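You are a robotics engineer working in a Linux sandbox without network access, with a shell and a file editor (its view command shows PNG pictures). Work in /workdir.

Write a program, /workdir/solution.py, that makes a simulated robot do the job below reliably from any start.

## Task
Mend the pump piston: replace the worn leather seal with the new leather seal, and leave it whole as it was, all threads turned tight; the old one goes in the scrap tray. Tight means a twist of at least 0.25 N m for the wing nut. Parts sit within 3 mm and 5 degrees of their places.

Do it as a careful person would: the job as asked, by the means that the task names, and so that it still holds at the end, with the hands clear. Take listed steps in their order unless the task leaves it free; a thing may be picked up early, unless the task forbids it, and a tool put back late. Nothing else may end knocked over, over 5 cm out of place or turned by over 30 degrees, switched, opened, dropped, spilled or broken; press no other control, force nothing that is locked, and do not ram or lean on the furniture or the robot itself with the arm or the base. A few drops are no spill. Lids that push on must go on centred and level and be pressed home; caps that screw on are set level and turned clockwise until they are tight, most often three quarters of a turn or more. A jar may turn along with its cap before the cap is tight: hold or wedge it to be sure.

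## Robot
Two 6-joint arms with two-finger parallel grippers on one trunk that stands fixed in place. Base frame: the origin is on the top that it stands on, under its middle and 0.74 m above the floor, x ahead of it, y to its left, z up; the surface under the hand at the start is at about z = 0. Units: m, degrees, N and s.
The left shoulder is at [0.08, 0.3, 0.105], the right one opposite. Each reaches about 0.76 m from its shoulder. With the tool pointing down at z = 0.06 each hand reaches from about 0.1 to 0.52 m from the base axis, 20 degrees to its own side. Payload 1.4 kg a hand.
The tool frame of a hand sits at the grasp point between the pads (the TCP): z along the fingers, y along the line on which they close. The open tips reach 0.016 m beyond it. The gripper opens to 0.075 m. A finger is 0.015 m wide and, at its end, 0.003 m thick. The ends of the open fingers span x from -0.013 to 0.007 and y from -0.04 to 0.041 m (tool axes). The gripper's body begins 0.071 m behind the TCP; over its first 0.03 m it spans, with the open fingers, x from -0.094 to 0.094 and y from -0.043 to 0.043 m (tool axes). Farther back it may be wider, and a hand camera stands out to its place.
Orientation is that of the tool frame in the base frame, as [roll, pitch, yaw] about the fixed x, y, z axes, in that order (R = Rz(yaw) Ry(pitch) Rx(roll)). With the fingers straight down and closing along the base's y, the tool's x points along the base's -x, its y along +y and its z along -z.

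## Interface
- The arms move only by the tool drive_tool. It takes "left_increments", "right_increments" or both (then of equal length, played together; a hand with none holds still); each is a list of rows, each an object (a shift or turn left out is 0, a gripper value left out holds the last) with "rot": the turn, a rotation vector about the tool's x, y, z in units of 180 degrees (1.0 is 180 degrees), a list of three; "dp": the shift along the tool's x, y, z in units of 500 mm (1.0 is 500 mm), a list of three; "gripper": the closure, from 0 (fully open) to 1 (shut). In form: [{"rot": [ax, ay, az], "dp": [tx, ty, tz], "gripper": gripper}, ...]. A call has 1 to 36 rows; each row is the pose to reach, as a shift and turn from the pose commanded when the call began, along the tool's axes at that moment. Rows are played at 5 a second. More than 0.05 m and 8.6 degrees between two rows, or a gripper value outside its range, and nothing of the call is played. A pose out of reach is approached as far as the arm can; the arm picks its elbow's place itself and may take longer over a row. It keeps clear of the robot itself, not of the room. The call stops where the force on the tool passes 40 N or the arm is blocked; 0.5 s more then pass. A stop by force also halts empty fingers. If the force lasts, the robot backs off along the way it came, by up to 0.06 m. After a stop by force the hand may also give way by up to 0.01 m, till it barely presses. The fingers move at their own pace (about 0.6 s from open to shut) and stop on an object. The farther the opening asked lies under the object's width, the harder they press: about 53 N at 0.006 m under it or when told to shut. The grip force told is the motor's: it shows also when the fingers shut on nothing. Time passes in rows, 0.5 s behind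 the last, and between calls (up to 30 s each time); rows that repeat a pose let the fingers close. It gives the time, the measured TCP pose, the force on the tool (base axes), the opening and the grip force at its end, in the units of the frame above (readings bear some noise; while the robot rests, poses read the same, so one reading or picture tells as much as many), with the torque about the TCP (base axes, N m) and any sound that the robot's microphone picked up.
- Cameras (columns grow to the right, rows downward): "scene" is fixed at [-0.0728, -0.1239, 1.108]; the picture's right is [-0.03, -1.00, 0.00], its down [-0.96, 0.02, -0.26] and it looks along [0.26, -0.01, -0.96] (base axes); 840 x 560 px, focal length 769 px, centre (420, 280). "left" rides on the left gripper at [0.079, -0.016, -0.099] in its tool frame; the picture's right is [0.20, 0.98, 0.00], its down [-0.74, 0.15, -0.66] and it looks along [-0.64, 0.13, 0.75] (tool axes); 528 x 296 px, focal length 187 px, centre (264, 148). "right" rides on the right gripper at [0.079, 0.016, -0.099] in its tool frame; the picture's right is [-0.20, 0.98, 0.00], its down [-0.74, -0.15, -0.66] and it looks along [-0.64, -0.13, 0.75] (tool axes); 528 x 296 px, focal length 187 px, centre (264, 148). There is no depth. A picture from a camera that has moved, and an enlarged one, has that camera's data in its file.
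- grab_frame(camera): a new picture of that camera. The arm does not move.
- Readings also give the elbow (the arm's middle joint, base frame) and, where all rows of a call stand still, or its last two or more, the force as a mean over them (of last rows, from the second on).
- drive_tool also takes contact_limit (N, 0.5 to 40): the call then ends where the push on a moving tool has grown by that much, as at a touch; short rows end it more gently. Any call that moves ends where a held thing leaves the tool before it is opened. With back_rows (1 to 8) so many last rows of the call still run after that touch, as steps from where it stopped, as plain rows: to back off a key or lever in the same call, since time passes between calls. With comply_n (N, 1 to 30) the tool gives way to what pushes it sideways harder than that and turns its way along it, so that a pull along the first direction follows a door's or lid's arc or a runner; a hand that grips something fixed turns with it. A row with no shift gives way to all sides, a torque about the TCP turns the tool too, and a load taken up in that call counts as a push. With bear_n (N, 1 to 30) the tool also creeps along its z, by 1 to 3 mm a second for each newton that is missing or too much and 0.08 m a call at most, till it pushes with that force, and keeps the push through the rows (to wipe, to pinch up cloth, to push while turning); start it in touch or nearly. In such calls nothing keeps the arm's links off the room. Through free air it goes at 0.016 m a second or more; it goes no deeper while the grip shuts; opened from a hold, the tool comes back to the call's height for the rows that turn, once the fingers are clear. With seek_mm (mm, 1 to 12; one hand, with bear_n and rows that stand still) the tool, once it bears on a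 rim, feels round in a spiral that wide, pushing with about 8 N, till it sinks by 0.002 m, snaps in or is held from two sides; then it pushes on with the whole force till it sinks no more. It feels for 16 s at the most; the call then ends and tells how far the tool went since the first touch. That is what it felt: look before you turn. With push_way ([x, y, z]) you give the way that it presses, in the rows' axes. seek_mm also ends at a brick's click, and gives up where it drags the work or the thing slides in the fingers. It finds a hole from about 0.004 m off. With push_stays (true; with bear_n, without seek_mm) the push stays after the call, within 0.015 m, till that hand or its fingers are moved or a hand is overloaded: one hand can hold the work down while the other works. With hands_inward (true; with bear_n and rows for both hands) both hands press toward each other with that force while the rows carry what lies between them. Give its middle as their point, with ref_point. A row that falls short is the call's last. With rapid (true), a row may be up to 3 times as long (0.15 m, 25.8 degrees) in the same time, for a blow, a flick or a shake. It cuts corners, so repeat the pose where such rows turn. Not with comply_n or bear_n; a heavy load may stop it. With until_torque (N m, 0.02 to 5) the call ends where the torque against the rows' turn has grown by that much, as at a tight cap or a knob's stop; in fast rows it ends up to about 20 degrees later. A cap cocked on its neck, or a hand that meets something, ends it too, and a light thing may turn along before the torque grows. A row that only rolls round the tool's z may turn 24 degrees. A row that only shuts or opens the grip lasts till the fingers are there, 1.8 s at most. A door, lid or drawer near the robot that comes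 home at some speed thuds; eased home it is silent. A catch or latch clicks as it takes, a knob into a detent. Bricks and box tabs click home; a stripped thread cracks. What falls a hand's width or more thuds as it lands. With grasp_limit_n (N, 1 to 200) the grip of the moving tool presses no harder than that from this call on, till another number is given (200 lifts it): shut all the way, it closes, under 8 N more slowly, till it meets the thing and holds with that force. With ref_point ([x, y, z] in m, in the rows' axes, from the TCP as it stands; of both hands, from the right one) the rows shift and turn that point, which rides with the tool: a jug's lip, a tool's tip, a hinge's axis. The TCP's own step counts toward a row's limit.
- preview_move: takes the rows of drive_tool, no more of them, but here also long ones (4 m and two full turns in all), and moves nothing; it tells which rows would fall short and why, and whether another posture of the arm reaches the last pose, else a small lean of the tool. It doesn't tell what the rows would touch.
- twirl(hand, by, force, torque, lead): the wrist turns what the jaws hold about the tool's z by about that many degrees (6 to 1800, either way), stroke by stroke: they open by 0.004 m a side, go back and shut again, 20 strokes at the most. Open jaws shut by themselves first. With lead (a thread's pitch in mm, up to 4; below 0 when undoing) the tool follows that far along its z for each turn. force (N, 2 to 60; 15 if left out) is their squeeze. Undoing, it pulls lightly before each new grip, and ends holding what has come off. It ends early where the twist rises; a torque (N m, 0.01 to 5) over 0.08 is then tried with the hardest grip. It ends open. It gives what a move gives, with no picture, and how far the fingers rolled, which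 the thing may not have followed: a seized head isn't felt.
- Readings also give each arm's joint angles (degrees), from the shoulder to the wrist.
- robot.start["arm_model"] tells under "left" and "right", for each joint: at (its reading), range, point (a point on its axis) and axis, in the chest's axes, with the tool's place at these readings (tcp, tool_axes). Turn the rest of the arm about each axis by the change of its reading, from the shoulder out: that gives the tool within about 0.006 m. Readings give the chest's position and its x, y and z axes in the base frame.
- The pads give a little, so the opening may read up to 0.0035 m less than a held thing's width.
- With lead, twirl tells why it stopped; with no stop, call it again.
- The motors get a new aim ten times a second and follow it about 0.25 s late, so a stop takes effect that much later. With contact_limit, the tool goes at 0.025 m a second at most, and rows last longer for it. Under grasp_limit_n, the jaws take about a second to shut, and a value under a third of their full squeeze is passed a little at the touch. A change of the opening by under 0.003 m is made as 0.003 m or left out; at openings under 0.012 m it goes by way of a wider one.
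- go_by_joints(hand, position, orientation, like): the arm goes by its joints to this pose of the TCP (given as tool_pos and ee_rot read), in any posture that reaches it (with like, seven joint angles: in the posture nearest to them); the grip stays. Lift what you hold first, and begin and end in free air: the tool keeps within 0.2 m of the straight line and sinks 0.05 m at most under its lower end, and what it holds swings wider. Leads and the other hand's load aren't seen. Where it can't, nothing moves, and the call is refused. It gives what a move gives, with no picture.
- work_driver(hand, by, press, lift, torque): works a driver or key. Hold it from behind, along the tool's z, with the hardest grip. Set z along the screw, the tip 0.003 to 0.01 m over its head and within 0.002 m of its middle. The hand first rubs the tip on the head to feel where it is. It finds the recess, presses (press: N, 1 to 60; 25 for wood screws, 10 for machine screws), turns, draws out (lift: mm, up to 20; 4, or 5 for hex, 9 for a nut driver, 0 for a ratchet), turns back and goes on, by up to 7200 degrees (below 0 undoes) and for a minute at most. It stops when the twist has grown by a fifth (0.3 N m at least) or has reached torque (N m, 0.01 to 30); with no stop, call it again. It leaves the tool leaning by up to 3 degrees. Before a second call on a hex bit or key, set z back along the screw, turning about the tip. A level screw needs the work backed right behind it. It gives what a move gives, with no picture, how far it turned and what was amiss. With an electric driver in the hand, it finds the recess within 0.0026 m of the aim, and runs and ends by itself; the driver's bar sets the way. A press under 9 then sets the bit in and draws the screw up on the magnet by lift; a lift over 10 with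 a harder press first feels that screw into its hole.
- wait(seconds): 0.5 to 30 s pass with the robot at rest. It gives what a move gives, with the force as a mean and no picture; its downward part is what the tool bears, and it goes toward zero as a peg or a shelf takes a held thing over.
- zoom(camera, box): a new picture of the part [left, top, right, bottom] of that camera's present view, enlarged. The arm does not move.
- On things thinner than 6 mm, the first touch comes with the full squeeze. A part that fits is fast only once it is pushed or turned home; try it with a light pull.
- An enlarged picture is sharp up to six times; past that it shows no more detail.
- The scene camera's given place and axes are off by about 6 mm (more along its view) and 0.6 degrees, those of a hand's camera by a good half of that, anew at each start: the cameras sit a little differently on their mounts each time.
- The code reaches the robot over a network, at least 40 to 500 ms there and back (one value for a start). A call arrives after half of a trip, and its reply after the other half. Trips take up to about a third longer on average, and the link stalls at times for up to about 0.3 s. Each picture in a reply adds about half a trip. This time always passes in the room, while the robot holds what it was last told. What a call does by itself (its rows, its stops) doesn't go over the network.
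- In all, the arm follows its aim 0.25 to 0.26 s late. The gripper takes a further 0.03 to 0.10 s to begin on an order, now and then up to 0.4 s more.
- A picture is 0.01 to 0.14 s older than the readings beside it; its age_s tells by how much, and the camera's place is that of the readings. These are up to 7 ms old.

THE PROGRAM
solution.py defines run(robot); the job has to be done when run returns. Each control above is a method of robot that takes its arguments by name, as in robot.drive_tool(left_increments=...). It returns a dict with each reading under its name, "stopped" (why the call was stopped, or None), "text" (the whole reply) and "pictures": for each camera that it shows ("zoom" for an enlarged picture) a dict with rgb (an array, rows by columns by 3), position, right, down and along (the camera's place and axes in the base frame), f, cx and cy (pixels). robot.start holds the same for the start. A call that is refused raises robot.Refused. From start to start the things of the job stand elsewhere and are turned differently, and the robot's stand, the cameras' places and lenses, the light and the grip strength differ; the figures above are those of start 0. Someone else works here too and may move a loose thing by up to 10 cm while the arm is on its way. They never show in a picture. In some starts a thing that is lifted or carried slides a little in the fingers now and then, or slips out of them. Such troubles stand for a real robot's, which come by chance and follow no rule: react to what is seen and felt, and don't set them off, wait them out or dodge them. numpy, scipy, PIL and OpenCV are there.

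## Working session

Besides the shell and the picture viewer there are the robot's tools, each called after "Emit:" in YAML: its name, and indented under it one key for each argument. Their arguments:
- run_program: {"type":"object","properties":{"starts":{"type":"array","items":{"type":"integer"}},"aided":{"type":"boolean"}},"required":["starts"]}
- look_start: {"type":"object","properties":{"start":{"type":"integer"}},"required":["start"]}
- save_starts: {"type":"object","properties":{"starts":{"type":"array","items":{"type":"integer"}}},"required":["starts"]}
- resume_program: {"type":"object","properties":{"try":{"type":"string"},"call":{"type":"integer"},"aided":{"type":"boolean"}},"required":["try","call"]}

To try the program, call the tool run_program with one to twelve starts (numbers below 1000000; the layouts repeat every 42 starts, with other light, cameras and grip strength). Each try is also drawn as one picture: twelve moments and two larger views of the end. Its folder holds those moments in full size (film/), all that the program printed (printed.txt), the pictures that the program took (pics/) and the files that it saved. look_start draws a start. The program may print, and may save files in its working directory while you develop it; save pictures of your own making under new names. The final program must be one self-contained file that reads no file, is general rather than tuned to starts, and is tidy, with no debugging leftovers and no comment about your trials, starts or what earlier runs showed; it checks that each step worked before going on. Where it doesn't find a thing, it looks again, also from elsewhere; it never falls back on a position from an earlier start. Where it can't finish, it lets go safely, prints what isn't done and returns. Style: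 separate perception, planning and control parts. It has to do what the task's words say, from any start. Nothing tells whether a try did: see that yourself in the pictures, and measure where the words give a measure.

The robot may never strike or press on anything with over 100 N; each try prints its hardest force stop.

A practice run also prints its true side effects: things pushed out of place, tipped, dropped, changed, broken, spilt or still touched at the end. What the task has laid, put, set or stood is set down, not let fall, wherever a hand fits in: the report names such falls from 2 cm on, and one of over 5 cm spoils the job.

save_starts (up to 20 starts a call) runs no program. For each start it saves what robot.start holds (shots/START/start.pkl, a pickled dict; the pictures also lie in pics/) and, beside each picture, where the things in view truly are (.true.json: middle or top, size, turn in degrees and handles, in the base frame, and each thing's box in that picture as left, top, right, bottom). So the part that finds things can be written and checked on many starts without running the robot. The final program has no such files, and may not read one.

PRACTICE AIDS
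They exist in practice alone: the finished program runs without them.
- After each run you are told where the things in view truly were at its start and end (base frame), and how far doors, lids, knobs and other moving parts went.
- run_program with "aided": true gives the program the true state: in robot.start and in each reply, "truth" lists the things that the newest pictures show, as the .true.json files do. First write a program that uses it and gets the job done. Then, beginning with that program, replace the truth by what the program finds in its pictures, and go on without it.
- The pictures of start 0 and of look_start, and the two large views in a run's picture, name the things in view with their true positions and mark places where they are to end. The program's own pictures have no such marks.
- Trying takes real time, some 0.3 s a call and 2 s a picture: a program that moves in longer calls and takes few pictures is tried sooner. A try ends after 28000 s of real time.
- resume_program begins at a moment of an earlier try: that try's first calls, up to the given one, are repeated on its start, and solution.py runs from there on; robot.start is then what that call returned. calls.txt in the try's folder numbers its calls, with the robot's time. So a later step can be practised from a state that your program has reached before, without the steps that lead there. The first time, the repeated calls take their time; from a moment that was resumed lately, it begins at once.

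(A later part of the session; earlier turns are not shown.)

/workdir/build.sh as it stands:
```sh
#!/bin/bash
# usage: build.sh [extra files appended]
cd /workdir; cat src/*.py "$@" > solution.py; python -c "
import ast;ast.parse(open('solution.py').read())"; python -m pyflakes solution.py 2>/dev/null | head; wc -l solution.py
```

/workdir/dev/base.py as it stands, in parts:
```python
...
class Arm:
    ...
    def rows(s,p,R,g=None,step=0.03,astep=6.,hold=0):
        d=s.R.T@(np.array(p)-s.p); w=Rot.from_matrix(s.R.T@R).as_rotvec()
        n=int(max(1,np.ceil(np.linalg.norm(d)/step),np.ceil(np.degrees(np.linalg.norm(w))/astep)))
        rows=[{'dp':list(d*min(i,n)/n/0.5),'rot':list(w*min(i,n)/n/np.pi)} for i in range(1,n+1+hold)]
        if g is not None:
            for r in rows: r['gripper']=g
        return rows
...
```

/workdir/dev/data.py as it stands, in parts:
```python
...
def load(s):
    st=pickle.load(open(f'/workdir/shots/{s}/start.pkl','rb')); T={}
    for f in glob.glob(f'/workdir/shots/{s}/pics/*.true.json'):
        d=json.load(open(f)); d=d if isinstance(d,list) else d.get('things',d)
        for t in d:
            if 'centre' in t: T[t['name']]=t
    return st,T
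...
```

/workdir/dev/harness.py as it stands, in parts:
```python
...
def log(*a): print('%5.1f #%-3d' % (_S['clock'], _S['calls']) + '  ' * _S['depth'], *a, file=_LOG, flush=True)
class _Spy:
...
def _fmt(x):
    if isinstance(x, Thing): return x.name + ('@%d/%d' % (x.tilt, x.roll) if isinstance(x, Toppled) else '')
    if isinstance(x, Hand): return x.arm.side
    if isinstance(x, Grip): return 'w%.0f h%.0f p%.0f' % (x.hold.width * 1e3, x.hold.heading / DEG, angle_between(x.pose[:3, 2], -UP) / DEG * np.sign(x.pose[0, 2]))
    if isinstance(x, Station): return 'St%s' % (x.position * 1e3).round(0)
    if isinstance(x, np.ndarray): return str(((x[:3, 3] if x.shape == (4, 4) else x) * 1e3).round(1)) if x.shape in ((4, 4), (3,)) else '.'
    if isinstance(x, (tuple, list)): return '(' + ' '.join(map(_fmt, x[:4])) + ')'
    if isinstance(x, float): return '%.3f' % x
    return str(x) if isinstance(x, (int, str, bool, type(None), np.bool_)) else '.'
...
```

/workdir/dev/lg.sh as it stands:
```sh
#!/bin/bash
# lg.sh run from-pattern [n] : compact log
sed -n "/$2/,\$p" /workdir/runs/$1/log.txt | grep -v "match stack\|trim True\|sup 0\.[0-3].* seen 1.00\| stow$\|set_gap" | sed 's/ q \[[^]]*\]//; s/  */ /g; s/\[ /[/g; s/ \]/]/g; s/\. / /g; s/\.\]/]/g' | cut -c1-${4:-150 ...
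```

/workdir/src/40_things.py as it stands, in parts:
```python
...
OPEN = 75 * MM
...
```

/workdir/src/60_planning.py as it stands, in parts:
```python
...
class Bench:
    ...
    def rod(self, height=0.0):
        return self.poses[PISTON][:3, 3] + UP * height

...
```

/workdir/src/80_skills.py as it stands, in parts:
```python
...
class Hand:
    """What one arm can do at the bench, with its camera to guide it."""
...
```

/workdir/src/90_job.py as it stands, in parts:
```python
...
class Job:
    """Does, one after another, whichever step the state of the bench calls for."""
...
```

```bash
cd /workdir && sed -i "s/np.sign(x.pose\[0, 2\]))/-np.sign((x.pose[:3, :3] @ UP)[0]))/" dev/harness.py && cat > dev/chaos.py <<'E'

# ---- fault injection: opens the fingers now and then during a carry
_C = dict(rng=None, drops=0, armed=False, last=None, told=True)
_CHANCE = {'wing nut': 0.45, 'follower': 0.25, 'spacer': 0.15, 'new seal': 0.2, 'worn seal': 0.15}; _MOST = 3
Job.MOST_SETBACKS, Job.MOST_STEPS = 12, 60
_travel = Hand.travel
def _tr(self, goal, gap=OPEN):
    if _C['rng'] is None: _C['rng'] = np.random.default_rng(int(abs(self.bench.rod()[0]) * 1e7))
    part = self.arm.part
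    _C['armed'] = bool(part) and not isinstance(part, Toppled) and _C['drops'] < _MOST and _C['rng'].random() < _CHANCE[part.name]
    _C['arm'] = self.arm
    try: return _travel(self, goal, gap)
    finally: _C['armed'] = False
Hand.travel = _tr
_get = _Spy.__getattr__
def _g(s, n):
    f = _get(s, n)
    def g(**k):
        if n == 'drive_tool' and _C['armed']:
            _C['armed'] = False; arm = _C['arm']; key = arm.side + '_increments'; rows = k[key]
            i = int(_C['rng'].integers(1, min(8, max(2, len(rows) - 1))))
            k[key] = [dict(r, gripper=max(0, 1 - (arm.gap + 0.008) / OPEN)) if j >= i else r for j, r in enumerate(rows[:i + 3])]
            r = f(**k); _C['drops'] += 1; _C['last'] = arm.part.name; _C['told'] = False
            log('CHAOS', arm.part.name, 'row', i, 'of', len(rows), 'at', (np.array(r[arm.side + '_tool_pos']) * 1e3).round())
            r['stopped'] = r['stopped'] or 'chaos'
            return r
        r = f(**k)
        if not _C['told'] and n in ('zoom', 'grab_frame'):
            for t in r.get('truth') or []:
                if all(w in str(t.get('name')) for w in _C['last'].split()):
                    log('TRUTH', t.get('name'), t.get('centre'), t.get('foot_top_z'), t.get('yaw')); _C['told'] = True
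        return r
    return g
_Spy.__getattr__ = _g
E
./build.sh dev/harness.py dev/chaos.py; python - <<'E'
import json,glob
f=glob.glob('/workdir/shots/3/pics/*scene.true.json')[0]
d=json.load(open(f)); print(type(d)); print(str(d)[:900])
E
grep -n "truth" dev/*.py | head -5
```

```text
2374 solution.py
<class 'dict'>
{'time_s': 0.0, 'things': [{'name': 'piston body', 'centre': [0.31, 0.07, 0.059], 'size': [0.057, 0.057, 0.026], 'yaw': -90.0, 'tilt': 0, 'foot_top_z': [0.046, 0.072], 'box': [384, 282, 426, 301]}, {'name': 'new leather seal', 'centre': [0.258, 0.218, 0.009], 'size': [0.061, 0.061, 0.017], 'yaw': 111.0, 'tilt': 0, 'foot_top_z': [0.0, 0.017], 'box': [269, 294, 315, 339]}, {'name': 'follower', 'centre': [0.31, 0.07, 0.089], 'size': [0.05, 0.05, 0.026], 'yaw': -90.0, 'tilt': 0, 'foot_top_z': [0.076, 0.102], 'box': [385, 263, 424, 291]}, {'name': 'spacer', 'centre': [0.31, 0.07, 0.108], 'size': [0.035, 0.035, 0.012], 'yaw': -90.0, 'tilt': 0, 'foot_top_z': [0.102, 0.114], 'box': [390, 251, 418, 280]}, {'name': 'wing nut', 'centre': [0.31, 0.07, 0.126], 'size': [0.05, 0.02, 0.023], 'yaw': -90.0, 'tilt': 0, 'foot_top_z': [0.114, 0.137], 'box': [383, 253, 424, 272]}, {'name': 'worn leather seal'
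dev/base.py:30:def truth(r): return {t['name']:t for t in r['truth'] if 'centre' in t}
dev/chaos.py:29:            for t in r.get('truth') or []:
dev/e2.py:9:    a=Arm(robot,'left'); T=truth(robot.start); P=np.array(T['wing nut']['centre'])
dev/e3.py:4:    T=truth(robot.start); P=np.array(T['wing nut']['centre']); pic=robot.start['pictures']['scene']
dev/e3.py:7:        log.append((tag,{k:v for k,v in a.last.items() if k not in('pictures','truth','text')},r['pictures'][cam],a.p.copy(),a.R.copy()))
```

```bash
cd /workdir && sed -i "s/t.get('foot_top_z'), t.get('yaw'))/t.get('foot_top_z'), 'yaw', t.get('yaw'), 'tilt', t.get('tilt'))/" dev/chaos.py && ./build.sh dev/harness.py dev/chaos.py
```

```text
2374 solution.py
```

Emit:
run_program:
  starts: [0,1,2,3,4,5,6,7,8,9,10,11]
  aided: true

```text
start 0: the program ran to its end; ended at 729 s after 351 calls; force stops 0; side effects: none; picture: runs/032_start0/film.png
truly, at the start (base frame, m): piston body middle [0.21, -0.18, 0.059], turned -90.0 degrees; new leather seal middle [0.169, -0.045, 0.009], turned 67.0 degrees; follower middle [0.21, -0.18, 0.089], turned -90.0 degrees; spacer middle [0.21, -0.18, 0.108], turned -90.0 degrees; wing nut middle [0.21, -0.18, 0.126], turned -90.0 degrees; worn leather seal middle [0.21, -0.18, 0.081], turned -90.0 degrees; scrap tray top [0.24, -0.45, 0.004], turned -90.0 degrees; leaflet middle [0.456, -0.206, 0.133], turned -103.0 degrees; bench oiler middle [0.57, 0.36, 0.086], turned -60.0 degrees; scrap tray middle [0.24, -0.45, 0.015], turned -90.0 degrees; tallow tin middle [0.58, 0.24, 0.023], turned -80.0 degrees
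truly, at the end (base frame, m): piston body middle [0.21, -0.18, 0.059], turned -90.0 degrees; new leather seal middle [0.21, -0.18, 0.08], turned 84.0 degrees; follower middle [0.21, -0.18, 0.089], turned -48.0 degrees; spacer middle [0.21, -0.18, 0.108], turned -92.0 degrees; wing nut middle [0.21, -0.18, 0.126], turned -35.0 degrees; worn leather seal middle [0.237, -0.449, 0.013], turned 0.0 degrees; scrap tray top [0.24, -0.45, 0.004], turned -90.0 degrees; scrap tray middle [0.24, -0.45, 0.015], turned -90.0 degrees
Setback: the follower left the fingers
Setback: the worn seal left the fingers
Done: the new seal is fitted, the wing nut is tight and the worn seal lies in the tray.

start 1: the program ran to its end; ended at 932 s after 407 calls; force stops 0; side effects: none; picture: runs/032_start1/film.png
truly, at the start (base frame, m): piston body middle [0.31, 0.07, 0.059], turned -90.0 degrees; new leather seal middle [0.165, 0.14, 0.009], turned 102.0 degrees; follower middle [0.31, 0.07, 0.089], turned -90.0 degrees; spacer middle [0.31, 0.07, 0.108], turned -90.0 degrees; wing nut middle [0.31, 0.07, 0.126], turned -90.0 degrees; worn leather seal middle [0.31, 0.07, 0.081], turned -90.0 degrees; scrap tray top [0.34, -0.2, 0.004], turned -90.0 degrees; scrap tray middle [0.34, -0.2, 0.015], turned -90.0 degrees; pump barrel middle [0.64, -0.43, 0.108], turned -90.0 degrees; leaflet middle [0.591, 0.078, 0.133], turned -77.0 degrees; tallow tin middle [0.68, 0.49, 0.023], turned -80.0 degrees; bench oiler middle [0.67, 0.61, 0.086], turned -60.0 degrees
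truly, at the end (base frame, m): piston body middle [0.31, 0.07, 0.059], turned -90.0 degrees; new leather seal middle [0.31, 0.07, 0.08], turned 116.0 degrees; follower middle [0.31, 0.07, 0.089], turned -89.0 degrees; spacer middle [0.31, 0.07, 0.108], turned 67.0 degrees; wing nut middle [0.31, 0.07, 0.126], turned -118.0 degrees; worn leather seal middle [0.336, -0.2, 0.013], turned -127.0 degrees; scrap tray top [0.34, -0.2, 0.004], turned -90.0 degrees; scrap tray middle [0.34, -0.2, 0.015], turned -90.0 degrees
Setback: the follower left the fingers
Setback: the spacer left the fingers
Done: the new seal is fitted, the wing nut is tight and the worn seal lies in the tray.

start 2: the program ran to its end; ended at 1081 s after 935 calls; force stops 0; side effects: pp worn was dropped, not set down; picture: runs/032_start2/film.png
truly, at the start (base frame, m): piston body middle [0.31, 0.07, 0.059], turned -90.0 degrees; new leather seal middle [0.221, 0.153, 0.009], turned -110.0 degrees; follower middle [0.31, 0.07, 0.089], turned -90.0 degrees; spacer middle [0.31, 0.07, 0.108], turned -90.0 degrees; wing nut middle [0.31, 0.07, 0.126], turned -90.0 degrees; worn leather seal middle [0.31, 0.07, 0.081], turned -90.0 degrees; scrap tray top [0.34, -0.2, 0.004], turned -90.0 degrees; scrap tray middle [0.34, -0.2, 0.015], turned -90.0 degrees; leaflet middle [0.593, 0.1, 0.133], turned -107.0 degrees; pump barrel middle [0.64, -0.43, 0.108], turned -90.0 degrees; tallow tin middle [0.68, 0.49, 0.023], turned -80.0 degrees; bench oiler middle [0.67, 0.61, 0.086], turned -60.0 degrees
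truly, at the end (base frame, m): piston body middle [0.31, 0.07, 0.059], turned -89.0 degrees; new leather seal middle [0.22, 0.172, 0.009], turned -123.0 degrees; follower middle [0.419, 0.166, 0.013], turned -15.0 degrees; spacer middle [0.335, 0.209, 0.006], turned -65.0 degrees; wing nut middle [0.085, 0.006, 0.012], turned 44.0 degrees; worn leather seal middle [0.416, -0.168, 0.023], turned -100.0 degrees; scrap tray top [0.34, -0.2, 0.004], turned -90.0 degrees; scrap tray middle [0.34, -0.2, 0.015], turned -90.0 degrees
Setback: the follower left the fingers
Setback: the right hand has no room for the follower
Setback: the worn seal left the fingers
Setback: the worn seal is nowhere to be seen
Setback: the worn seal is nowhere to be seen
Setback: the worn seal is nowhere to be seen
Setback: the worn seal is nowhere to be seen
Setback: the worn seal is nowhere to be seen
Setback: the worn seal is nowhere to be seen
Setback: the worn seal is nowhere to be seen
Setback: the worn seal is nowhere to be seen
Setback: the worn seal is nowhere to be seen
Not done: the new seal is not on its seat; the follower is not on its seat; the spacer is not on its seat; the wing nut is not on its seat; the worn seal is not in the scrap tray; the wing nut has not been turned tight.

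start 3: the program ran to its end; ended at 1669 s after 968 calls; force stops 0; side effects: none; picture: runs/032_start3/film.png
truly, at the start (base frame, m): piston body middle [0.31, 0.07, 0.059], turned -90.0 degrees; new leather seal middle [0.258, 0.218, 0.009], turned 111.0 degrees; follower middle [0.31, 0.07, 0.089], turned -90.0 degrees; spacer middle [0.31, 0.07, 0.108], turned -90.0 degrees; wing nut middle [0.31, 0.07, 0.126], turned -90.0 degrees; worn leather seal middle [0.31, 0.07, 0.081], turned -90.0 degrees; scrap tray top [0.34, -0.2, 0.004], turned -90.0 degrees; scrap tray middle [0.34, -0.2, 0.015], turned -90.0 degrees; pump barrel middle [0.64, -0.43, 0.108], turned -90.0 degrees; leaflet middle [0.569, -0.051, 0.133], turned -106.0 degrees; tallow tin middle [0.68, 0.49, 0.023], turned -80.0 degrees; bench oiler middle [0.67, 0.61, 0.086], turned -60.0 degrees
truly, at the end (base frame, m): piston body middle [0.31, 0.07, 0.059], turned -90.0 degrees; new leather seal middle [0.301, 0.145, 0.016], turned 101.0 degrees; follower middle [0.193, -0.03, 0.013], turned -116.0 degrees; spacer middle [0.353, 0.21, 0.006], turned -63.0 degrees; wing nut middle [0.193, 0.051, 0.012], turned -167.0 degrees; worn leather seal middle [0.32, -0.204, 0.013], turned -130.0 degrees; scrap tray top [0.339, -0.2, 0.004], turned -90.0 degrees; scrap tray middle [0.339, -0.2, 0.015], turned -90.0 degrees
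Setback: the new seal left the fingers
Setback: the new seal is nowhere to be seen
Setback: the new seal is nowhere to be seen
Setback: the new seal is nowhere to be seen
Setback: the new seal is nowhere to be seen
Setback: the new seal is nowhere to be seen
Setback: the new seal is nowhere to be seen
Setback: the new seal is nowhere to be seen
Setback: the new seal is nowhere to be seen
Setback: the new seal is nowhere to be seen
Setback: the new seal is nowhere to be seen
Setback: the new seal is nowhere to be seen
Not done: the new seal is not on its seat; the follower is not on its seat; the spacer is not on its seat; the wing nut is not on its seat; the wing nut has not been turned tight.

start 4: the program ran to its end; ended at 816 s after 564 calls; force stops 0; side effects: none; picture: runs/032_start4/film.png
truly, at the start (base frame, m): piston body middle [0.26, -0.28, 0.059], turned -90.0 degrees; new leather seal middle [0.284, -0.179, 0.009], turned 132.0 degrees; follower middle [0.26, -0.28, 0.089], turned -90.0 degrees; spacer middle [0.26, -0.28, 0.108], turned -90.0 degrees; wing nut middle [0.26, -0.28, 0.126], turned -90.0 degrees; worn leather seal middle [0.26, -0.28, 0.081], turned -90.0 degrees; scrap tray top [0.29, -0.55, 0.004], turned -90.0 degrees; leaflet middle [0.537, -0.376, 0.133], turned -97.0 degrees; bench oiler middle [0.62, 0.26, 0.086], turned -60.0 degrees; tallow tin middle [0.63, 0.14, 0.023], turned -80.0 degrees; scrap tray middle [0.29, -0.55, 0.015], turned -90.0 degrees; guest cup middle [0.211, 0.681, 0.042], turned -135.0 degrees
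truly, at the end (base frame, m): piston body middle [0.26, -0.28, 0.059], turned -90.0 degrees; worn leather seal middle [0.29, -0.55, 0.013], turned -99.0 degrees; scrap tray top [0.29, -0.55, 0.004], turned -90.0 degrees; scrap tray middle [0.29, -0.55, 0.015], turned -90.0 degrees; filter lid middle [0.113, 0.72, 0.022], turned -90.0 degrees; breakfast tray middle [0.235, 0.745, 0.013], turned -90.0 degrees; filter sieve middle [0.113, 0.807, 0.028], turned -90.0 degrees; filter pot middle [0.215, 0.807, 0.037], turned -90.0 degrees
Done: the new seal is fitted, the wing nut is tight and the worn seal lies in the tray.

start 5: the program ran to its end; ended at 910 s after 508 calls; force stops 0; side effects: none; picture: runs/032_start5/film.png
truly, at the start (base frame, m): piston body middle [0.26, 0.02, 0.059], turned -90.0 degrees; new leather seal middle [0.308, 0.239, 0.009], turned -85.0 degrees; follower middle [0.26, 0.02, 0.089], turned -90.0 degrees; spacer middle [0.26, 0.02, 0.108], turned -90.0 degrees; wing nut middle [0.26, 0.02, 0.126], turned -90.0 degrees; worn leather seal middle [0.26, 0.02, 0.081], turned -90.0 degrees; scrap tray top [0.29, -0.25, 0.004], turned -90.0 degrees; scrap tray middle [0.29, -0.25, 0.015], turned -90.0 degrees; leaflet middle [0.54, 0.12, 0.133], turned -94.0 degrees; pump barrel middle [0.59, -0.48, 0.108], turned -90.0 degrees; tallow tin middle [0.63, 0.44, 0.023], turned -80.0 degrees; bench oiler middle [0.62, 0.56, 0.086], turned -60.0 degrees
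truly, at the end (base frame, m): piston body middle [0.26, 0.02, 0.059], turned -90.0 degrees; new leather seal middle [0.26, 0.02, 0.08], turned -126.0 degrees; follower middle [0.26, 0.02, 0.089], turned -92.0 degrees; spacer middle [0.26, 0.02, 0.108], turned -91.0 degrees; wing nut middle [0.26, 0.02, 0.126], turned -128.0 degrees; worn leather seal middle [0.288, -0.244, 0.013], turned -115.0 degrees; scrap tray top [0.29, -0.25, 0.004], turned -90.0 degrees; scrap tray middle [0.29, -0.25, 0.015], turned -90.0 degrees
Setback: the worn seal left the fingers
Done: the new seal is fitted, the wing nut is tight and the worn seal lies in the tray.

start 6: the program ran to its end; ended at 738 s after 411 calls; force stops 0; side effects: none; picture: runs/032_start6/film.png
truly, at the start (base frame, m): piston body middle [0.31, 0.07, 0.059], turned -90.0 degrees; new leather seal middle [0.395, 0.245, 0.009], turned 42.0 degrees; follower middle [0.31, 0.07, 0.089], turned -90.0 degrees; spacer middle [0.31, 0.07, 0.108], turned -90.0 degrees; wing nut middle [0.31, 0.07, 0.126], turned -90.0 degrees; worn leather seal middle [0.31, 0.07, 0.081], turned -90.0 degrees; scrap tray top [0.34, -0.2, 0.004], turned -90.0 degrees; scrap tray middle [0.34, -0.2, 0.015], turned -90.0 degrees; pump barrel middle [0.64, -0.43, 0.108], turned -90.0 degrees; leaflet middle [0.626, 0.04, 0.133], turned -92.0 degrees; tallow tin middle [0.68, 0.49, 0.023], turned -80.0 degrees; bench oiler middle [0.67, 0.61, 0.086], turned -60.0 degrees
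truly, at the end (base frame, m): piston body middle [0.31, 0.07, 0.059], turned -90.0 degrees; new leather seal middle [0.31, 0.071, 0.08], turned 9.0 degrees; follower middle [0.31, 0.07, 0.089], turned -90.0 degrees; spacer middle [0.31, 0.07, 0.108], turned -90.0 degrees; wing nut middle [0.31, 0.07, 0.126], turned -120.0 degrees; worn leather seal middle [0.331, -0.201, 0.013], turned -126.0 degrees; scrap tray top [0.34, -0.2, 0.004], turned -90.0 degrees; scrap tray middle [0.34, -0.2, 0.015], turned -90.0 degrees
Setback: the wing nut left the fingers
Setback: the wing nut is not as it was
Done: the new seal is fitted, the wing nut is tight and the worn seal lies in the tray.

start 7: the program ran to its end; ended at 531 s after 291 calls; force stops 0; side effects: none; picture: runs/032_start7/film.png
truly, at the start (base frame, m): piston body middle [0.31, -0.03, 0.059], turned -90.0 degrees; new leather seal middle [0.344, 0.214, 0.009], turned 175.0 degrees; follower middle [0.31, -0.03, 0.089], turned -90.0 degrees; spacer middle [0.31, -0.03, 0.108], turned -90.0 degrees; wing nut middle [0.31, -0.03, 0.126], turned -90.0 degrees; worn leather seal middle [0.31, -0.03, 0.081], turned -90.0 degrees; scrap tray top [0.34, -0.3, 0.004], turned -90.0 degrees; scrap tray middle [0.34, -0.3, 0.015], turned -90.0 degrees; leaflet middle [0.601, -0.1, 0.133], turned -104.0 degrees; tallow tin middle [0.68, 0.39, 0.023], turned -80.0 degrees; pump barrel middle [0.64, -0.53, 0.108], turned -90.0 degrees; bench oiler middle [0.67, 0.51, 0.086], turned -60.0 degrees
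truly, at the end (base frame, m): piston body middle [0.31, -0.03, 0.059], turned -90.0 degrees; new leather seal middle [0.362, 0.065, 0.009], turned 157.0 degrees; spacer middle [0.312, -0.169, 0.006], turned -110.0 degrees; wing nut middle [0.194, -0.011, 0.012], turned -24.0 degrees; worn leather seal middle [0.338, -0.297, 0.013], turned -136.0 degrees; scrap tray middle [0.34, -0.3, 0.015], turned -90.0 degrees
Setback: the new seal left the fingers
Setback: the piston is not where it was
Setback: the piston is not where it was
Setback: the piston is not where it was
Setback: the piston is not where it was
Setback: the piston is not where it was
Setback: the piston is not where it was
Setback: moving the new seal about does not help
Setback: moving the new seal about does not help
Setback: moving the new seal about does not help
Setback: moving the new seal about does not help
Setback: moving the new seal about does not help
Not done: the new seal is not on its seat; the follower is not on its seat; the spacer is not on its seat; the wing nut is not on its seat; the wing nut has not been turned tight.

start 8: the program ran to its end; ended at 1383 s after 957 calls; force stops 0; side effects: none; picture: runs/032_start8/film.png
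truly, at the start (base frame, m): piston body middle [0.31, -0.18, 0.059], turned -90.0 degrees; new leather seal middle [0.489, 0.059, 0.009], turned 88.0 degrees; follower middle [0.31, -0.18, 0.089], turned -90.0 degrees; spacer middle [0.31, -0.18, 0.108], turned -90.0 degrees; wing nut middle [0.31, -0.18, 0.126], turned -90.0 degrees; worn leather seal middle [0.31, -0.18, 0.081], turned -90.0 degrees; scrap tray top [0.34, -0.45, 0.004], turned -90.0 degrees; leaflet middle [0.606, -0.292, 0.133], turned -94.0 degrees; scrap tray middle [0.34, -0.45, 0.015], turned -90.0 degrees; bench oiler middle [0.67, 0.36, 0.086], turned -60.0 degrees; tallow tin middle [0.68, 0.24, 0.023], turned -80.0 degrees
truly, at the end (base frame, m): piston body middle [0.31, -0.18, 0.059], turned -90.0 degrees; new leather seal middle [0.301, -0.018, 0.02], turned 85.0 degrees; follower middle [0.431, -0.241, 0.013], turned -92.0 degrees; spacer middle [0.192, -0.083, 0.006], turned -56.0 degrees; wing nut middle [0.293, -0.044, 0.012], turned -40.0 degrees; worn leather seal middle [0.34, -0.448, 0.013], turned -113.0 degrees; scrap tray top [0.34, -0.45, 0.004], turned -90.0 degrees; scrap tray middle [0.34, -0.45, 0.015], turned -90.0 degrees; guest cup middle [0.261, 0.781, 0.042], turned -135.0 degrees; breakfast tray middle [0.285, 0.845, 0.013], turned -90.0 degrees
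Setback: a pose is out of the right arm's reach
Setback: a pose is out of the right arm's reach
Setback: the new seal left the fingers
Setback: the new seal is nowhere to be seen
Setback: the new seal is nowhere to be seen
Setback: the new seal is nowhere to be seen
Setback: the new seal is nowhere to be seen
Setback: the new seal is nowhere to be seen
Setback: the new seal is nowhere to be seen
Setback: the new seal is nowhere to be seen
Setback: the new seal is nowhere to be seen
Setback: the new seal is nowhere to be seen
Setback: the new seal is nowhere to be seen
Not done: the new seal is not on its seat; the follower is not on its seat; the spacer is not on its seat; the wing nut is not on its seat; the wing nut has not been turned tight.

start 9: the program ran to its end; ended at 680 s after 426 calls; force stops 0; side effects: none; picture: runs/032_start9/film.png
truly, at the start (base frame, m): piston body middle [0.31, -0.03, 0.059], turned -90.0 degrees; new leather seal middle [0.218, 0.174, 0.009], turned 177.0 degrees; follower middle [0.31, -0.03, 0.089], turned -90.0 degrees; spacer middle [0.31, -0.03, 0.108], turned -90.0 degrees; wing nut middle [0.31, -0.03, 0.126], turned -90.0 degrees; worn leather seal middle [0.31, -0.03, 0.081], turned -90.0 degrees; scrap tray top [0.34, -0.3, 0.004], turned -90.0 degrees; scrap tray middle [0.34, -0.3, 0.015], turned -90.0 degrees; leaflet middle [0.513, 0.069, 0.133], turned -99.0 degrees; tallow tin middle [0.68, 0.39, 0.023], turned -80.0 degrees; pump barrel middle [0.64, -0.53, 0.108], turned -90.0 degrees; bench oiler middle [0.67, 0.51, 0.086], turned -60.0 degrees
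truly, at the end (base frame, m): piston body middle [0.31, -0.03, 0.059], turned -90.0 degrees; new leather seal middle [0.31, -0.03, 0.08], turned 153.0 degrees; follower middle [0.31, -0.03, 0.089], turned -90.0 degrees; spacer middle [0.31, -0.03, 0.108], turned -60.0 degrees; wing nut middle [0.31, -0.03, 0.126], turned -29.0 degrees; worn leather seal middle [0.335, -0.298, 0.013], turned -134.0 degrees; scrap tray top [0.34, -0.3, 0.004], turned -90.0 degrees; scrap tray middle [0.34, -0.3, 0.015], turned -90.0 degrees
Done: the new seal is fitted, the wing nut is tight and the worn seal lies in the tray.

start 10: the program ran to its end; ended at 265 s after 159 calls; force stops 0; side effects: none; picture: runs/032_start10/film.png
truly, at the start (base frame, m): piston body middle [0.31, 0.07, 0.059], turned -90.0 degrees; new leather seal middle [0.335, 0.187, 0.009], turned 5.0 degrees; follower middle [0.31, 0.07, 0.089], turned -90.0 degrees; spacer middle [0.31, 0.07, 0.108], turned -90.0 degrees; wing nut middle [0.31, 0.07, 0.126], turned -90.0 degrees; worn leather seal middle [0.31, 0.07, 0.081], turned -90.0 degrees; scrap tray top [0.34, -0.2, 0.004], turned -90.0 degrees; scrap tray middle [0.34, -0.2, 0.015], turned -90.0 degrees; pump barrel middle [0.64, -0.43, 0.108], turned -90.0 degrees; leaflet middle [0.591, 0.039, 0.133], turned -109.0 degrees; tallow tin middle [0.68, 0.49, 0.023], turned -80.0 degrees; bench oiler middle [0.67, 0.61, 0.086], turned -60.0 degrees
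truly, at the end (base frame, m): piston body middle [0.31, 0.07, 0.059], turned -90.0 degrees; new leather seal middle [0.335, 0.187, 0.009], turned 5.0 degrees; follower middle [0.31, 0.07, 0.089], turned -90.0 degrees; spacer middle [0.31, 0.07, 0.108], turned -90.0 degrees; wing nut middle [0.14, 0.042, 0.008], turned -169.0 degrees; worn leather seal middle [0.31, 0.07, 0.081], turned -90.0 degrees; scrap tray top [0.34, -0.2, 0.004], turned -90.0 degrees; scrap tray middle [0.34, -0.2, 0.015], turned -90.0 degrees
Setback: the wing nut left the fingers
Setback: the wing nut left the fingers
Setback: the right arm stopped: out of reach
Setback: the right arm stopped: out of reach
Setback: the right arm stopped: out of reach
Setback: the right arm stopped: out of reach
Setback: moving the wing nut about does not help
Setback: moving the wing nut about does not help
Setback: moving the wing nut about does not help
Setback: moving the wing nut about does not help
Setback: moving the wing nut about does not help
Setback: moving the wing nut about does not help
Not done: the new seal is not on its seat; the wing nut is not on its seat; the worn seal is not in the scrap tray; the wing nut has not been turned tight.

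start 11: the program ran to its end; ended at 677 s after 411 calls; force stops 0; side effects: none; picture: runs/032_start11/film.png
truly, at the start (base frame, m): piston body middle [0.31, 0.07, 0.059], turned -90.0 degrees; new leather seal middle [0.246, 0.214, 0.009], turned 119.0 degrees; follower middle [0.31, 0.07, 0.089], turned -90.0 degrees; spacer middle [0.31, 0.07, 0.108], turned -90.0 degrees; wing nut middle [0.31, 0.07, 0.126], turned -90.0 degrees; worn leather seal middle [0.31, 0.07, 0.081], turned -90.0 degrees; scrap tray top [0.34, -0.2, 0.004], turned -90.0 degrees; scrap tray middle [0.34, -0.2, 0.015], turned -90.0 degrees; pump barrel middle [0.64, -0.43, 0.108], turned -90.0 degrees; leaflet middle [0.623, 0.095, 0.133], turned -86.0 degrees; tallow tin middle [0.68, 0.49, 0.023], turned -80.0 degrees; bench oiler middle [0.67, 0.61, 0.086], turned -60.0 degrees
truly, at the end (base frame, m): piston body middle [0.31, 0.07, 0.059], turned -90.0 degrees; new leather seal middle [0.31, 0.07, 0.08], turned 103.0 degrees; follower middle [0.309, 0.07, 0.089], turned -113.0 degrees; spacer middle [0.309, 0.07, 0.108], turned -89.0 degrees; wing nut middle [0.31, 0.07, 0.126], turned 59.0 degrees; worn leather seal middle [0.331, -0.203, 0.013], turned -112.0 degrees; scrap tray top [0.342, -0.202, 0.004], turned -90.0 degrees; scrap tray middle [0.342, -0.202, 0.015], turned -90.0 degrees
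Setback: the wing nut left the fingers
Setback: the follower left the fingers
Setback: the wing nut left the fingers
Done: the new seal is fitted, the wing nut is tight and the worn seal lies in the tray.
```

```bash
cd /workdir; grep -H "CHAOS\|TRUTH" runs/032_*/log.txt | sed 's/runs.032_//; s/.log.txt//; s/  */ /g' | cut -c1-140; python - <<'E'
import cv2,numpy as np,glob
ims=[]
for r in (2,3,8,7):
    fs=sorted(glob.glob(f'/workdir/runs/032_start{r}/film/*'))
    print(r,[f.split('/')[-1] for f in fs][-4:])
E
```

```text
start0:276.7 #132 CHAOS follower row 5 of 11 at [234. 58. 103.]
start0:283.2 #137 TRUTH follower [0.246, -0.023, 0.013] [0.0, 0.026] yaw -76.0 tilt 0
start0:303.9 #148 CHAOS worn seal row 1 of 23 at [ 255. -247. 162.]
start0:309.8 #153 TRUTH worn leather seal [0.261, -0.293, 0.009] [0.0, 0.017] yaw -88.0 tilt 0
start1:307.5 #130 CHAOS follower row 3 of 10 at [377. 175. 112.]
start1:315.1 #135 TRUTH follower [0.45, 0.221, 0.013] [0.0, 0.026] yaw 28.0 tilt 180
start1:579.4 #259 CHAOS spacer row 5 of 10 at [310. 70. 165.]
start1:586.8 #264 TRUTH spacer [0.34, 0.123, 0.016] [0.01, 0.022] yaw -11.0 tilt 180
start10:178.9 #109 CHAOS wing nut row 5 of 25 at [247. 58. 145.]
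start10:185.3 #114 TRUTH wing nut [0.153, 0.001, 0.008] [-0.006, 0.023] yaw -164.0 tilt 125
start11:169.5 #103 CHAOS wing nut row 5 of 20 at [246. 55. 148.]
start11:175.8 #108 TRUTH wing nut [0.193, 0.014, 0.01] [-0.008, 0.027] yaw -91.0 tilt 90
start11:255.1 #148 CHAOS follower row 5 of 10 at [165. -4. 70.]
start11:260.1 #153 TRUTH follower [0.228, 0.027, 0.013] [0.0, 0.026] yaw -127.0 tilt 0
start11:443.7 #290 CHAOS wing nut row 1 of 17 at [341. 184. 101.]
start11:449.9 #295 TRUTH wing nut [0.347, 0.215, 0.012] [0.0, 0.023] yaw 6.0 tilt 0
start2:255.9 #139 CHAOS follower row 2 of 9 at [242. -3. 130.]
start2:261.6 #144 TRUTH follower [0.14, 0.113, 0.017] [-0.017, 0.052] yaw 126.0 tilt 122
start2:371.7 #191 CHAOS worn seal row 7 of 15 at [ 400. -267. 152.]
start2:377.2 #196 TRUTH worn leather seal [0.416, -0.168, 0.023] [-0.007, 0.053] yaw -100.0 tilt 40
start3:416.1 #190 CHAOS new seal row 5 of 12 at [304. 88. 181.]
start3:423.7 #195 TRUTH new leather seal [0.301, 0.145, 0.016] [-0.003, 0.034] yaw 101.0 tilt 17
start5:328.5 #163 CHAOS worn seal row 1 of 9 at [ 299. -312. 109.]
start5:335.1 #168 TRUTH worn leather seal [0.287, -0.392, 0.009] [0.0, 0.017] yaw -138.0 tilt 0
start6:189.1 #114 CHAOS wing nut row 4 of 20 at [251. 56. 151.]
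start6:195.9 #119 TRUTH wing nut [0.11, 0.019, 0.01] [-0.008, 0.027] yaw -99.0 tilt 90
start7:310.1 #177 CHAOS new seal row 6 of 13 at [323. -10. 195.]
start7:317.6 #182 TRUTH new leather seal [0.362, 0.065, 0.009] [0.0, 0.017] yaw 157.0 tilt 0
start8:361.0 #191 CHAOS new seal row 3 of 11 at [ 307. -120. 165.]
start8:367.8 #196 TRUTH new leather seal [0.301, -0.018, 0.02] [-0.008, 0.047] yaw 85.0 tilt 28
2 ['08_912s.png', '09_966s.png', '10_1026s.png', '11_1081s.png']
3 ['08_1348s.png', '09_1459s.png', '10_1575s.png', '11_1669s.png']
8 ['08_1131s.png', '09_1205s.png', '10_1306s.png', '11_1383s.png']
7 ['08_337s.png', '09_438s.png', '10_490s.png', '11_531s.png']
```

```bash
cd /workdir && python - <<'E'
import cv2,numpy as np
ims=[cv2.imread(f'/workdir/runs/032_start{r}/fit{k:03d}.jpg') for r,k in ((2,196),(3,195),(8,196),(1,264))]
ims=[cv2.resize(i,(900,505)) for i in ims]
cv2.imwrite('view/a.png',np.vstack([np.hstack(ims[:2]),np.hstack(ims[2:])]))
E
dev/lg.sh 032_start6 'stand_up' 48 150 | grep -v "match nut.*sup 0.[0-4]"; echo; dev/lg.sh 032_start7 'CHAOS' 40 190
```

```text
195.9 #128 stand_up wing nut@89/19
195.9 #128 take wing nut@89/19 w14 h90 p-0
213.0 #129 glide l n6 err [-1.5 1.7 -0.2] at [116 14 80] F[-1 -1 -0] Tz -0.06 gap 42.0/0
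213.0 #129 see_on_table wing nut@89/19
213.0 #130 match nut@89 pic 130 sup 0.53 seen 1.00 at [116.1 12.7 3.4] d [-1.3 -0.5 3.4 -0.5 -0.3 -0]
213.0 #132 match nut@89 pic 132 sup 0.51 seen 1.00 at [116.1 12.5 2.8] d [8.8 -0.6 2.8 -0.4 -0.4 1.5]
213.0 #137 SETBACK in take the wing nut is not as it was
213.0 #137 retreat
224.5 #138 find wing nut@89/19
227.2 #139 glide l n8 err [-0.2 0.1 3.2] at [228 122 79] F[-1 -1 1] Tz 0.02 gap 75.0/0
227.2 #139 see_on_table wing nut@89/19
227.2 #140 match nut@89 pic 140 sup 0.62 seen 1.00 at [117 12.5 -0.2] d [-0.4 -0.7 -0.2 -0.8 -0.1 0.4]
227.2 #140 -> wing nut@89/-19
227.2 #140 stand_up wing nut@89/-19
227.2 #140 take wing nut@89/-19 w14 h90 p-0
231.5 #141 glide l n8 err [-2 -0.4 -0.5] at [115 11 79] F[-1 0 0] Tz 0.05 gap 42.0/0
231.5 #141 see_on_table wing nut@89/-19
231.5 #142 match nut@89 pic 142 sup 0.57 seen 1.00 at [116.5 13.6 3.5] d [-0.5 1.1 3.7 -0.5 -0.2 -0.4]
231.5 #142 -> wing nut@89/-19
231.5 #142 close_on wing nut@89/-19 [116.5 13.6 3.5] 2.983 w14 h90 p-0
234.9 #143 glide l n4 err [-0.2 0.2 -1.4] at [116 13 33] F[1 -1 1] Tz -0.09 gap 42.0/0
237.3 #145 glide l n2 err [0 0.3 0.1] at [116 13 28] F[-1 1 0] Tz 0.00 gap 42.0/0
239.0 #146 shut F[-0 -1 0] Tz 0.01 gap 11.5/60
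239.0 #146 lift 0.034
241.0 #147 glide l n4 err [-0 -0.5 -0.6] at [116 13 68] F[0 -2 -0] Tz -0.04 gap 11.5/60
241.0 #147 park left
241.0 #148 match nut@37 pic 148 sup 0.62 seen 0.56 at [124.4 11.8 46.5] d [-0.1 -0 0.2 -1.3 -0.8 -0.7]
241.0 #148 see_held True grip [0.2 8.4 21.4] tilt 53.0 at [124.4 11.8 46.5]
241.0 #148 set_down St[291 227 0]
249.0 #149 glide l n24 err [-1 0.3 -3] at [289 240 56] F[-2 -2 -1] Tz 0.01 gap 11.5/60
249.0 #150 match nut@37 pic 150 sup 0.66 seen 0.56 at [291 227.7 36.7] d [0.6 0.1 -0.2 1.2 -0.9 -1.4]
249.0 #150 see_held True grip [-0.4 8.5 21.6] tilt 1.6 at [291 227.7 36.7]
249.0 #150 lower [291.4 227.2 0] -1.352
251.6 #151 glide l n6 err [-0.8 -0.6 0.6] at [288 239 18] F[-1 0 -1] Tz 0.05 gap 11.5/60

310.1 #177 CHAOS new seal row 6 of 13 at [323 -10 195]
310.1 #177 glide l n11 err [10.3 23.9 25.4] at [320 -8 191] F[-7 6 -7] Tz 0.00 gap 66.8/0
310.1 #177 SETBACK in start_on_rod the new seal left the fingers
310.1 #177 retreat
313.7 #180 glide l n4 err [-0.6 0.7 1.5] at [310 6 229] F[-0 2 -1] Tz -0.02 gap 74.8/0
313.7 #180 find new seal
317.6 #181 glide l n14 err [-0 2.8 -5.3] at [263 35 144] F[-1 0 -2] Tz 0.00 gap 74.8/0
317.6 #182 TRUTH new leather seal [0.362, 0.065, 0.009] [0.0, 0.017] yaw 157.0 tilt 0
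317.6 #182 match seal pic 182 sup 0.45 seen 1.00 at [311.5 -32.4 124.4] d [0.8 0.6 0.4 0.8 0 0]
317.6 #182 put_aside new seal
317.6 #182 pick_up new seal  (.) .
328.7 #183 glide l n25 err [1.4 -1.3 -0.1] at [96 491 216] F[0 -2 -2] Tz 0.07 gap 74.8/0
328.7 #183 take new seal w60 h0 p8
335.4 #185 glide r n24 err [-0.7 1.4 2.4] at [306 -36 187] F[1 1 0] Tz -0.12 gap 75.0/0
335.4 #187 SETBACK in take the piston is not where it was
335.4 #187 retreat
336.7 #188 find_piston
336.7 #188 search_bench piston .
336.7 #190 -> True
336.7 #190 put_aside new seal
336.7 #190 pick_up new seal  (.) .
336.7 #190 calibrate
345.8 #191 glide r n4 err [-1.4 -0.5 1.9] at [269 -78 208] F[-1 -1 -0] Tz 0.04 gap 75.0/0
349.1 #193 glide r n6 err [-0.4 -1.6 -1.1] at [295 -64 193] F[-3 -3 -4] Tz -0.03 gap 75.0/0
352.6 #195 glide r n8 err [-0.1 -0.1 -5.5] at [210 -101 120] F[0 -2 -2] Tz -0.01 gap 75.0/0
359.0 #197 glide r n21 err [-0.4 -0 0.7] at [225 -111 139] F[1 1 1] Tz 0.09 gap 75.0/0
361.8 #199 glide r n6 err [-0.1 -1.7 0.3] at [287 -53 185] F[-3 -3 -1] Tz -0.09 gap 75.0/0
364.7 #201 glide r n7 err [-2.1 -2.6 0.1] at [265 -83 149] F[1 1 2] Tz -0.07 gap 75.0/0
364.7 #202 take new seal w60 h0 p8
367.9 #203 glide r n9 err [2.5 -0.2 0.1] at [309 -38 180] F[0 -2 -1] Tz 0.06 gap 75.0/0
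367.9 #205 SETBACK in take the piston is not where it was
367.9 #205 retreat
369.3 #206 find_piston
369.3 #206 search_bench piston .
369.3 #208 -> True
369.3 #208 put_aside new seal
369.3 #208 pick_up new seal  (.) .
383.0 #209 glide r n34 err [-0.8 -3.6 1.3] at [95 -495 218] F[-0 1 -1] Tz 0.09 gap 75.0/0
383.0 #209 calibrate
389.8 #211 glide l n25 err [-3.9 -0 0.3] at [271 15 210] F[-0 0 0] Tz -0.09 gap 74.8/0
```

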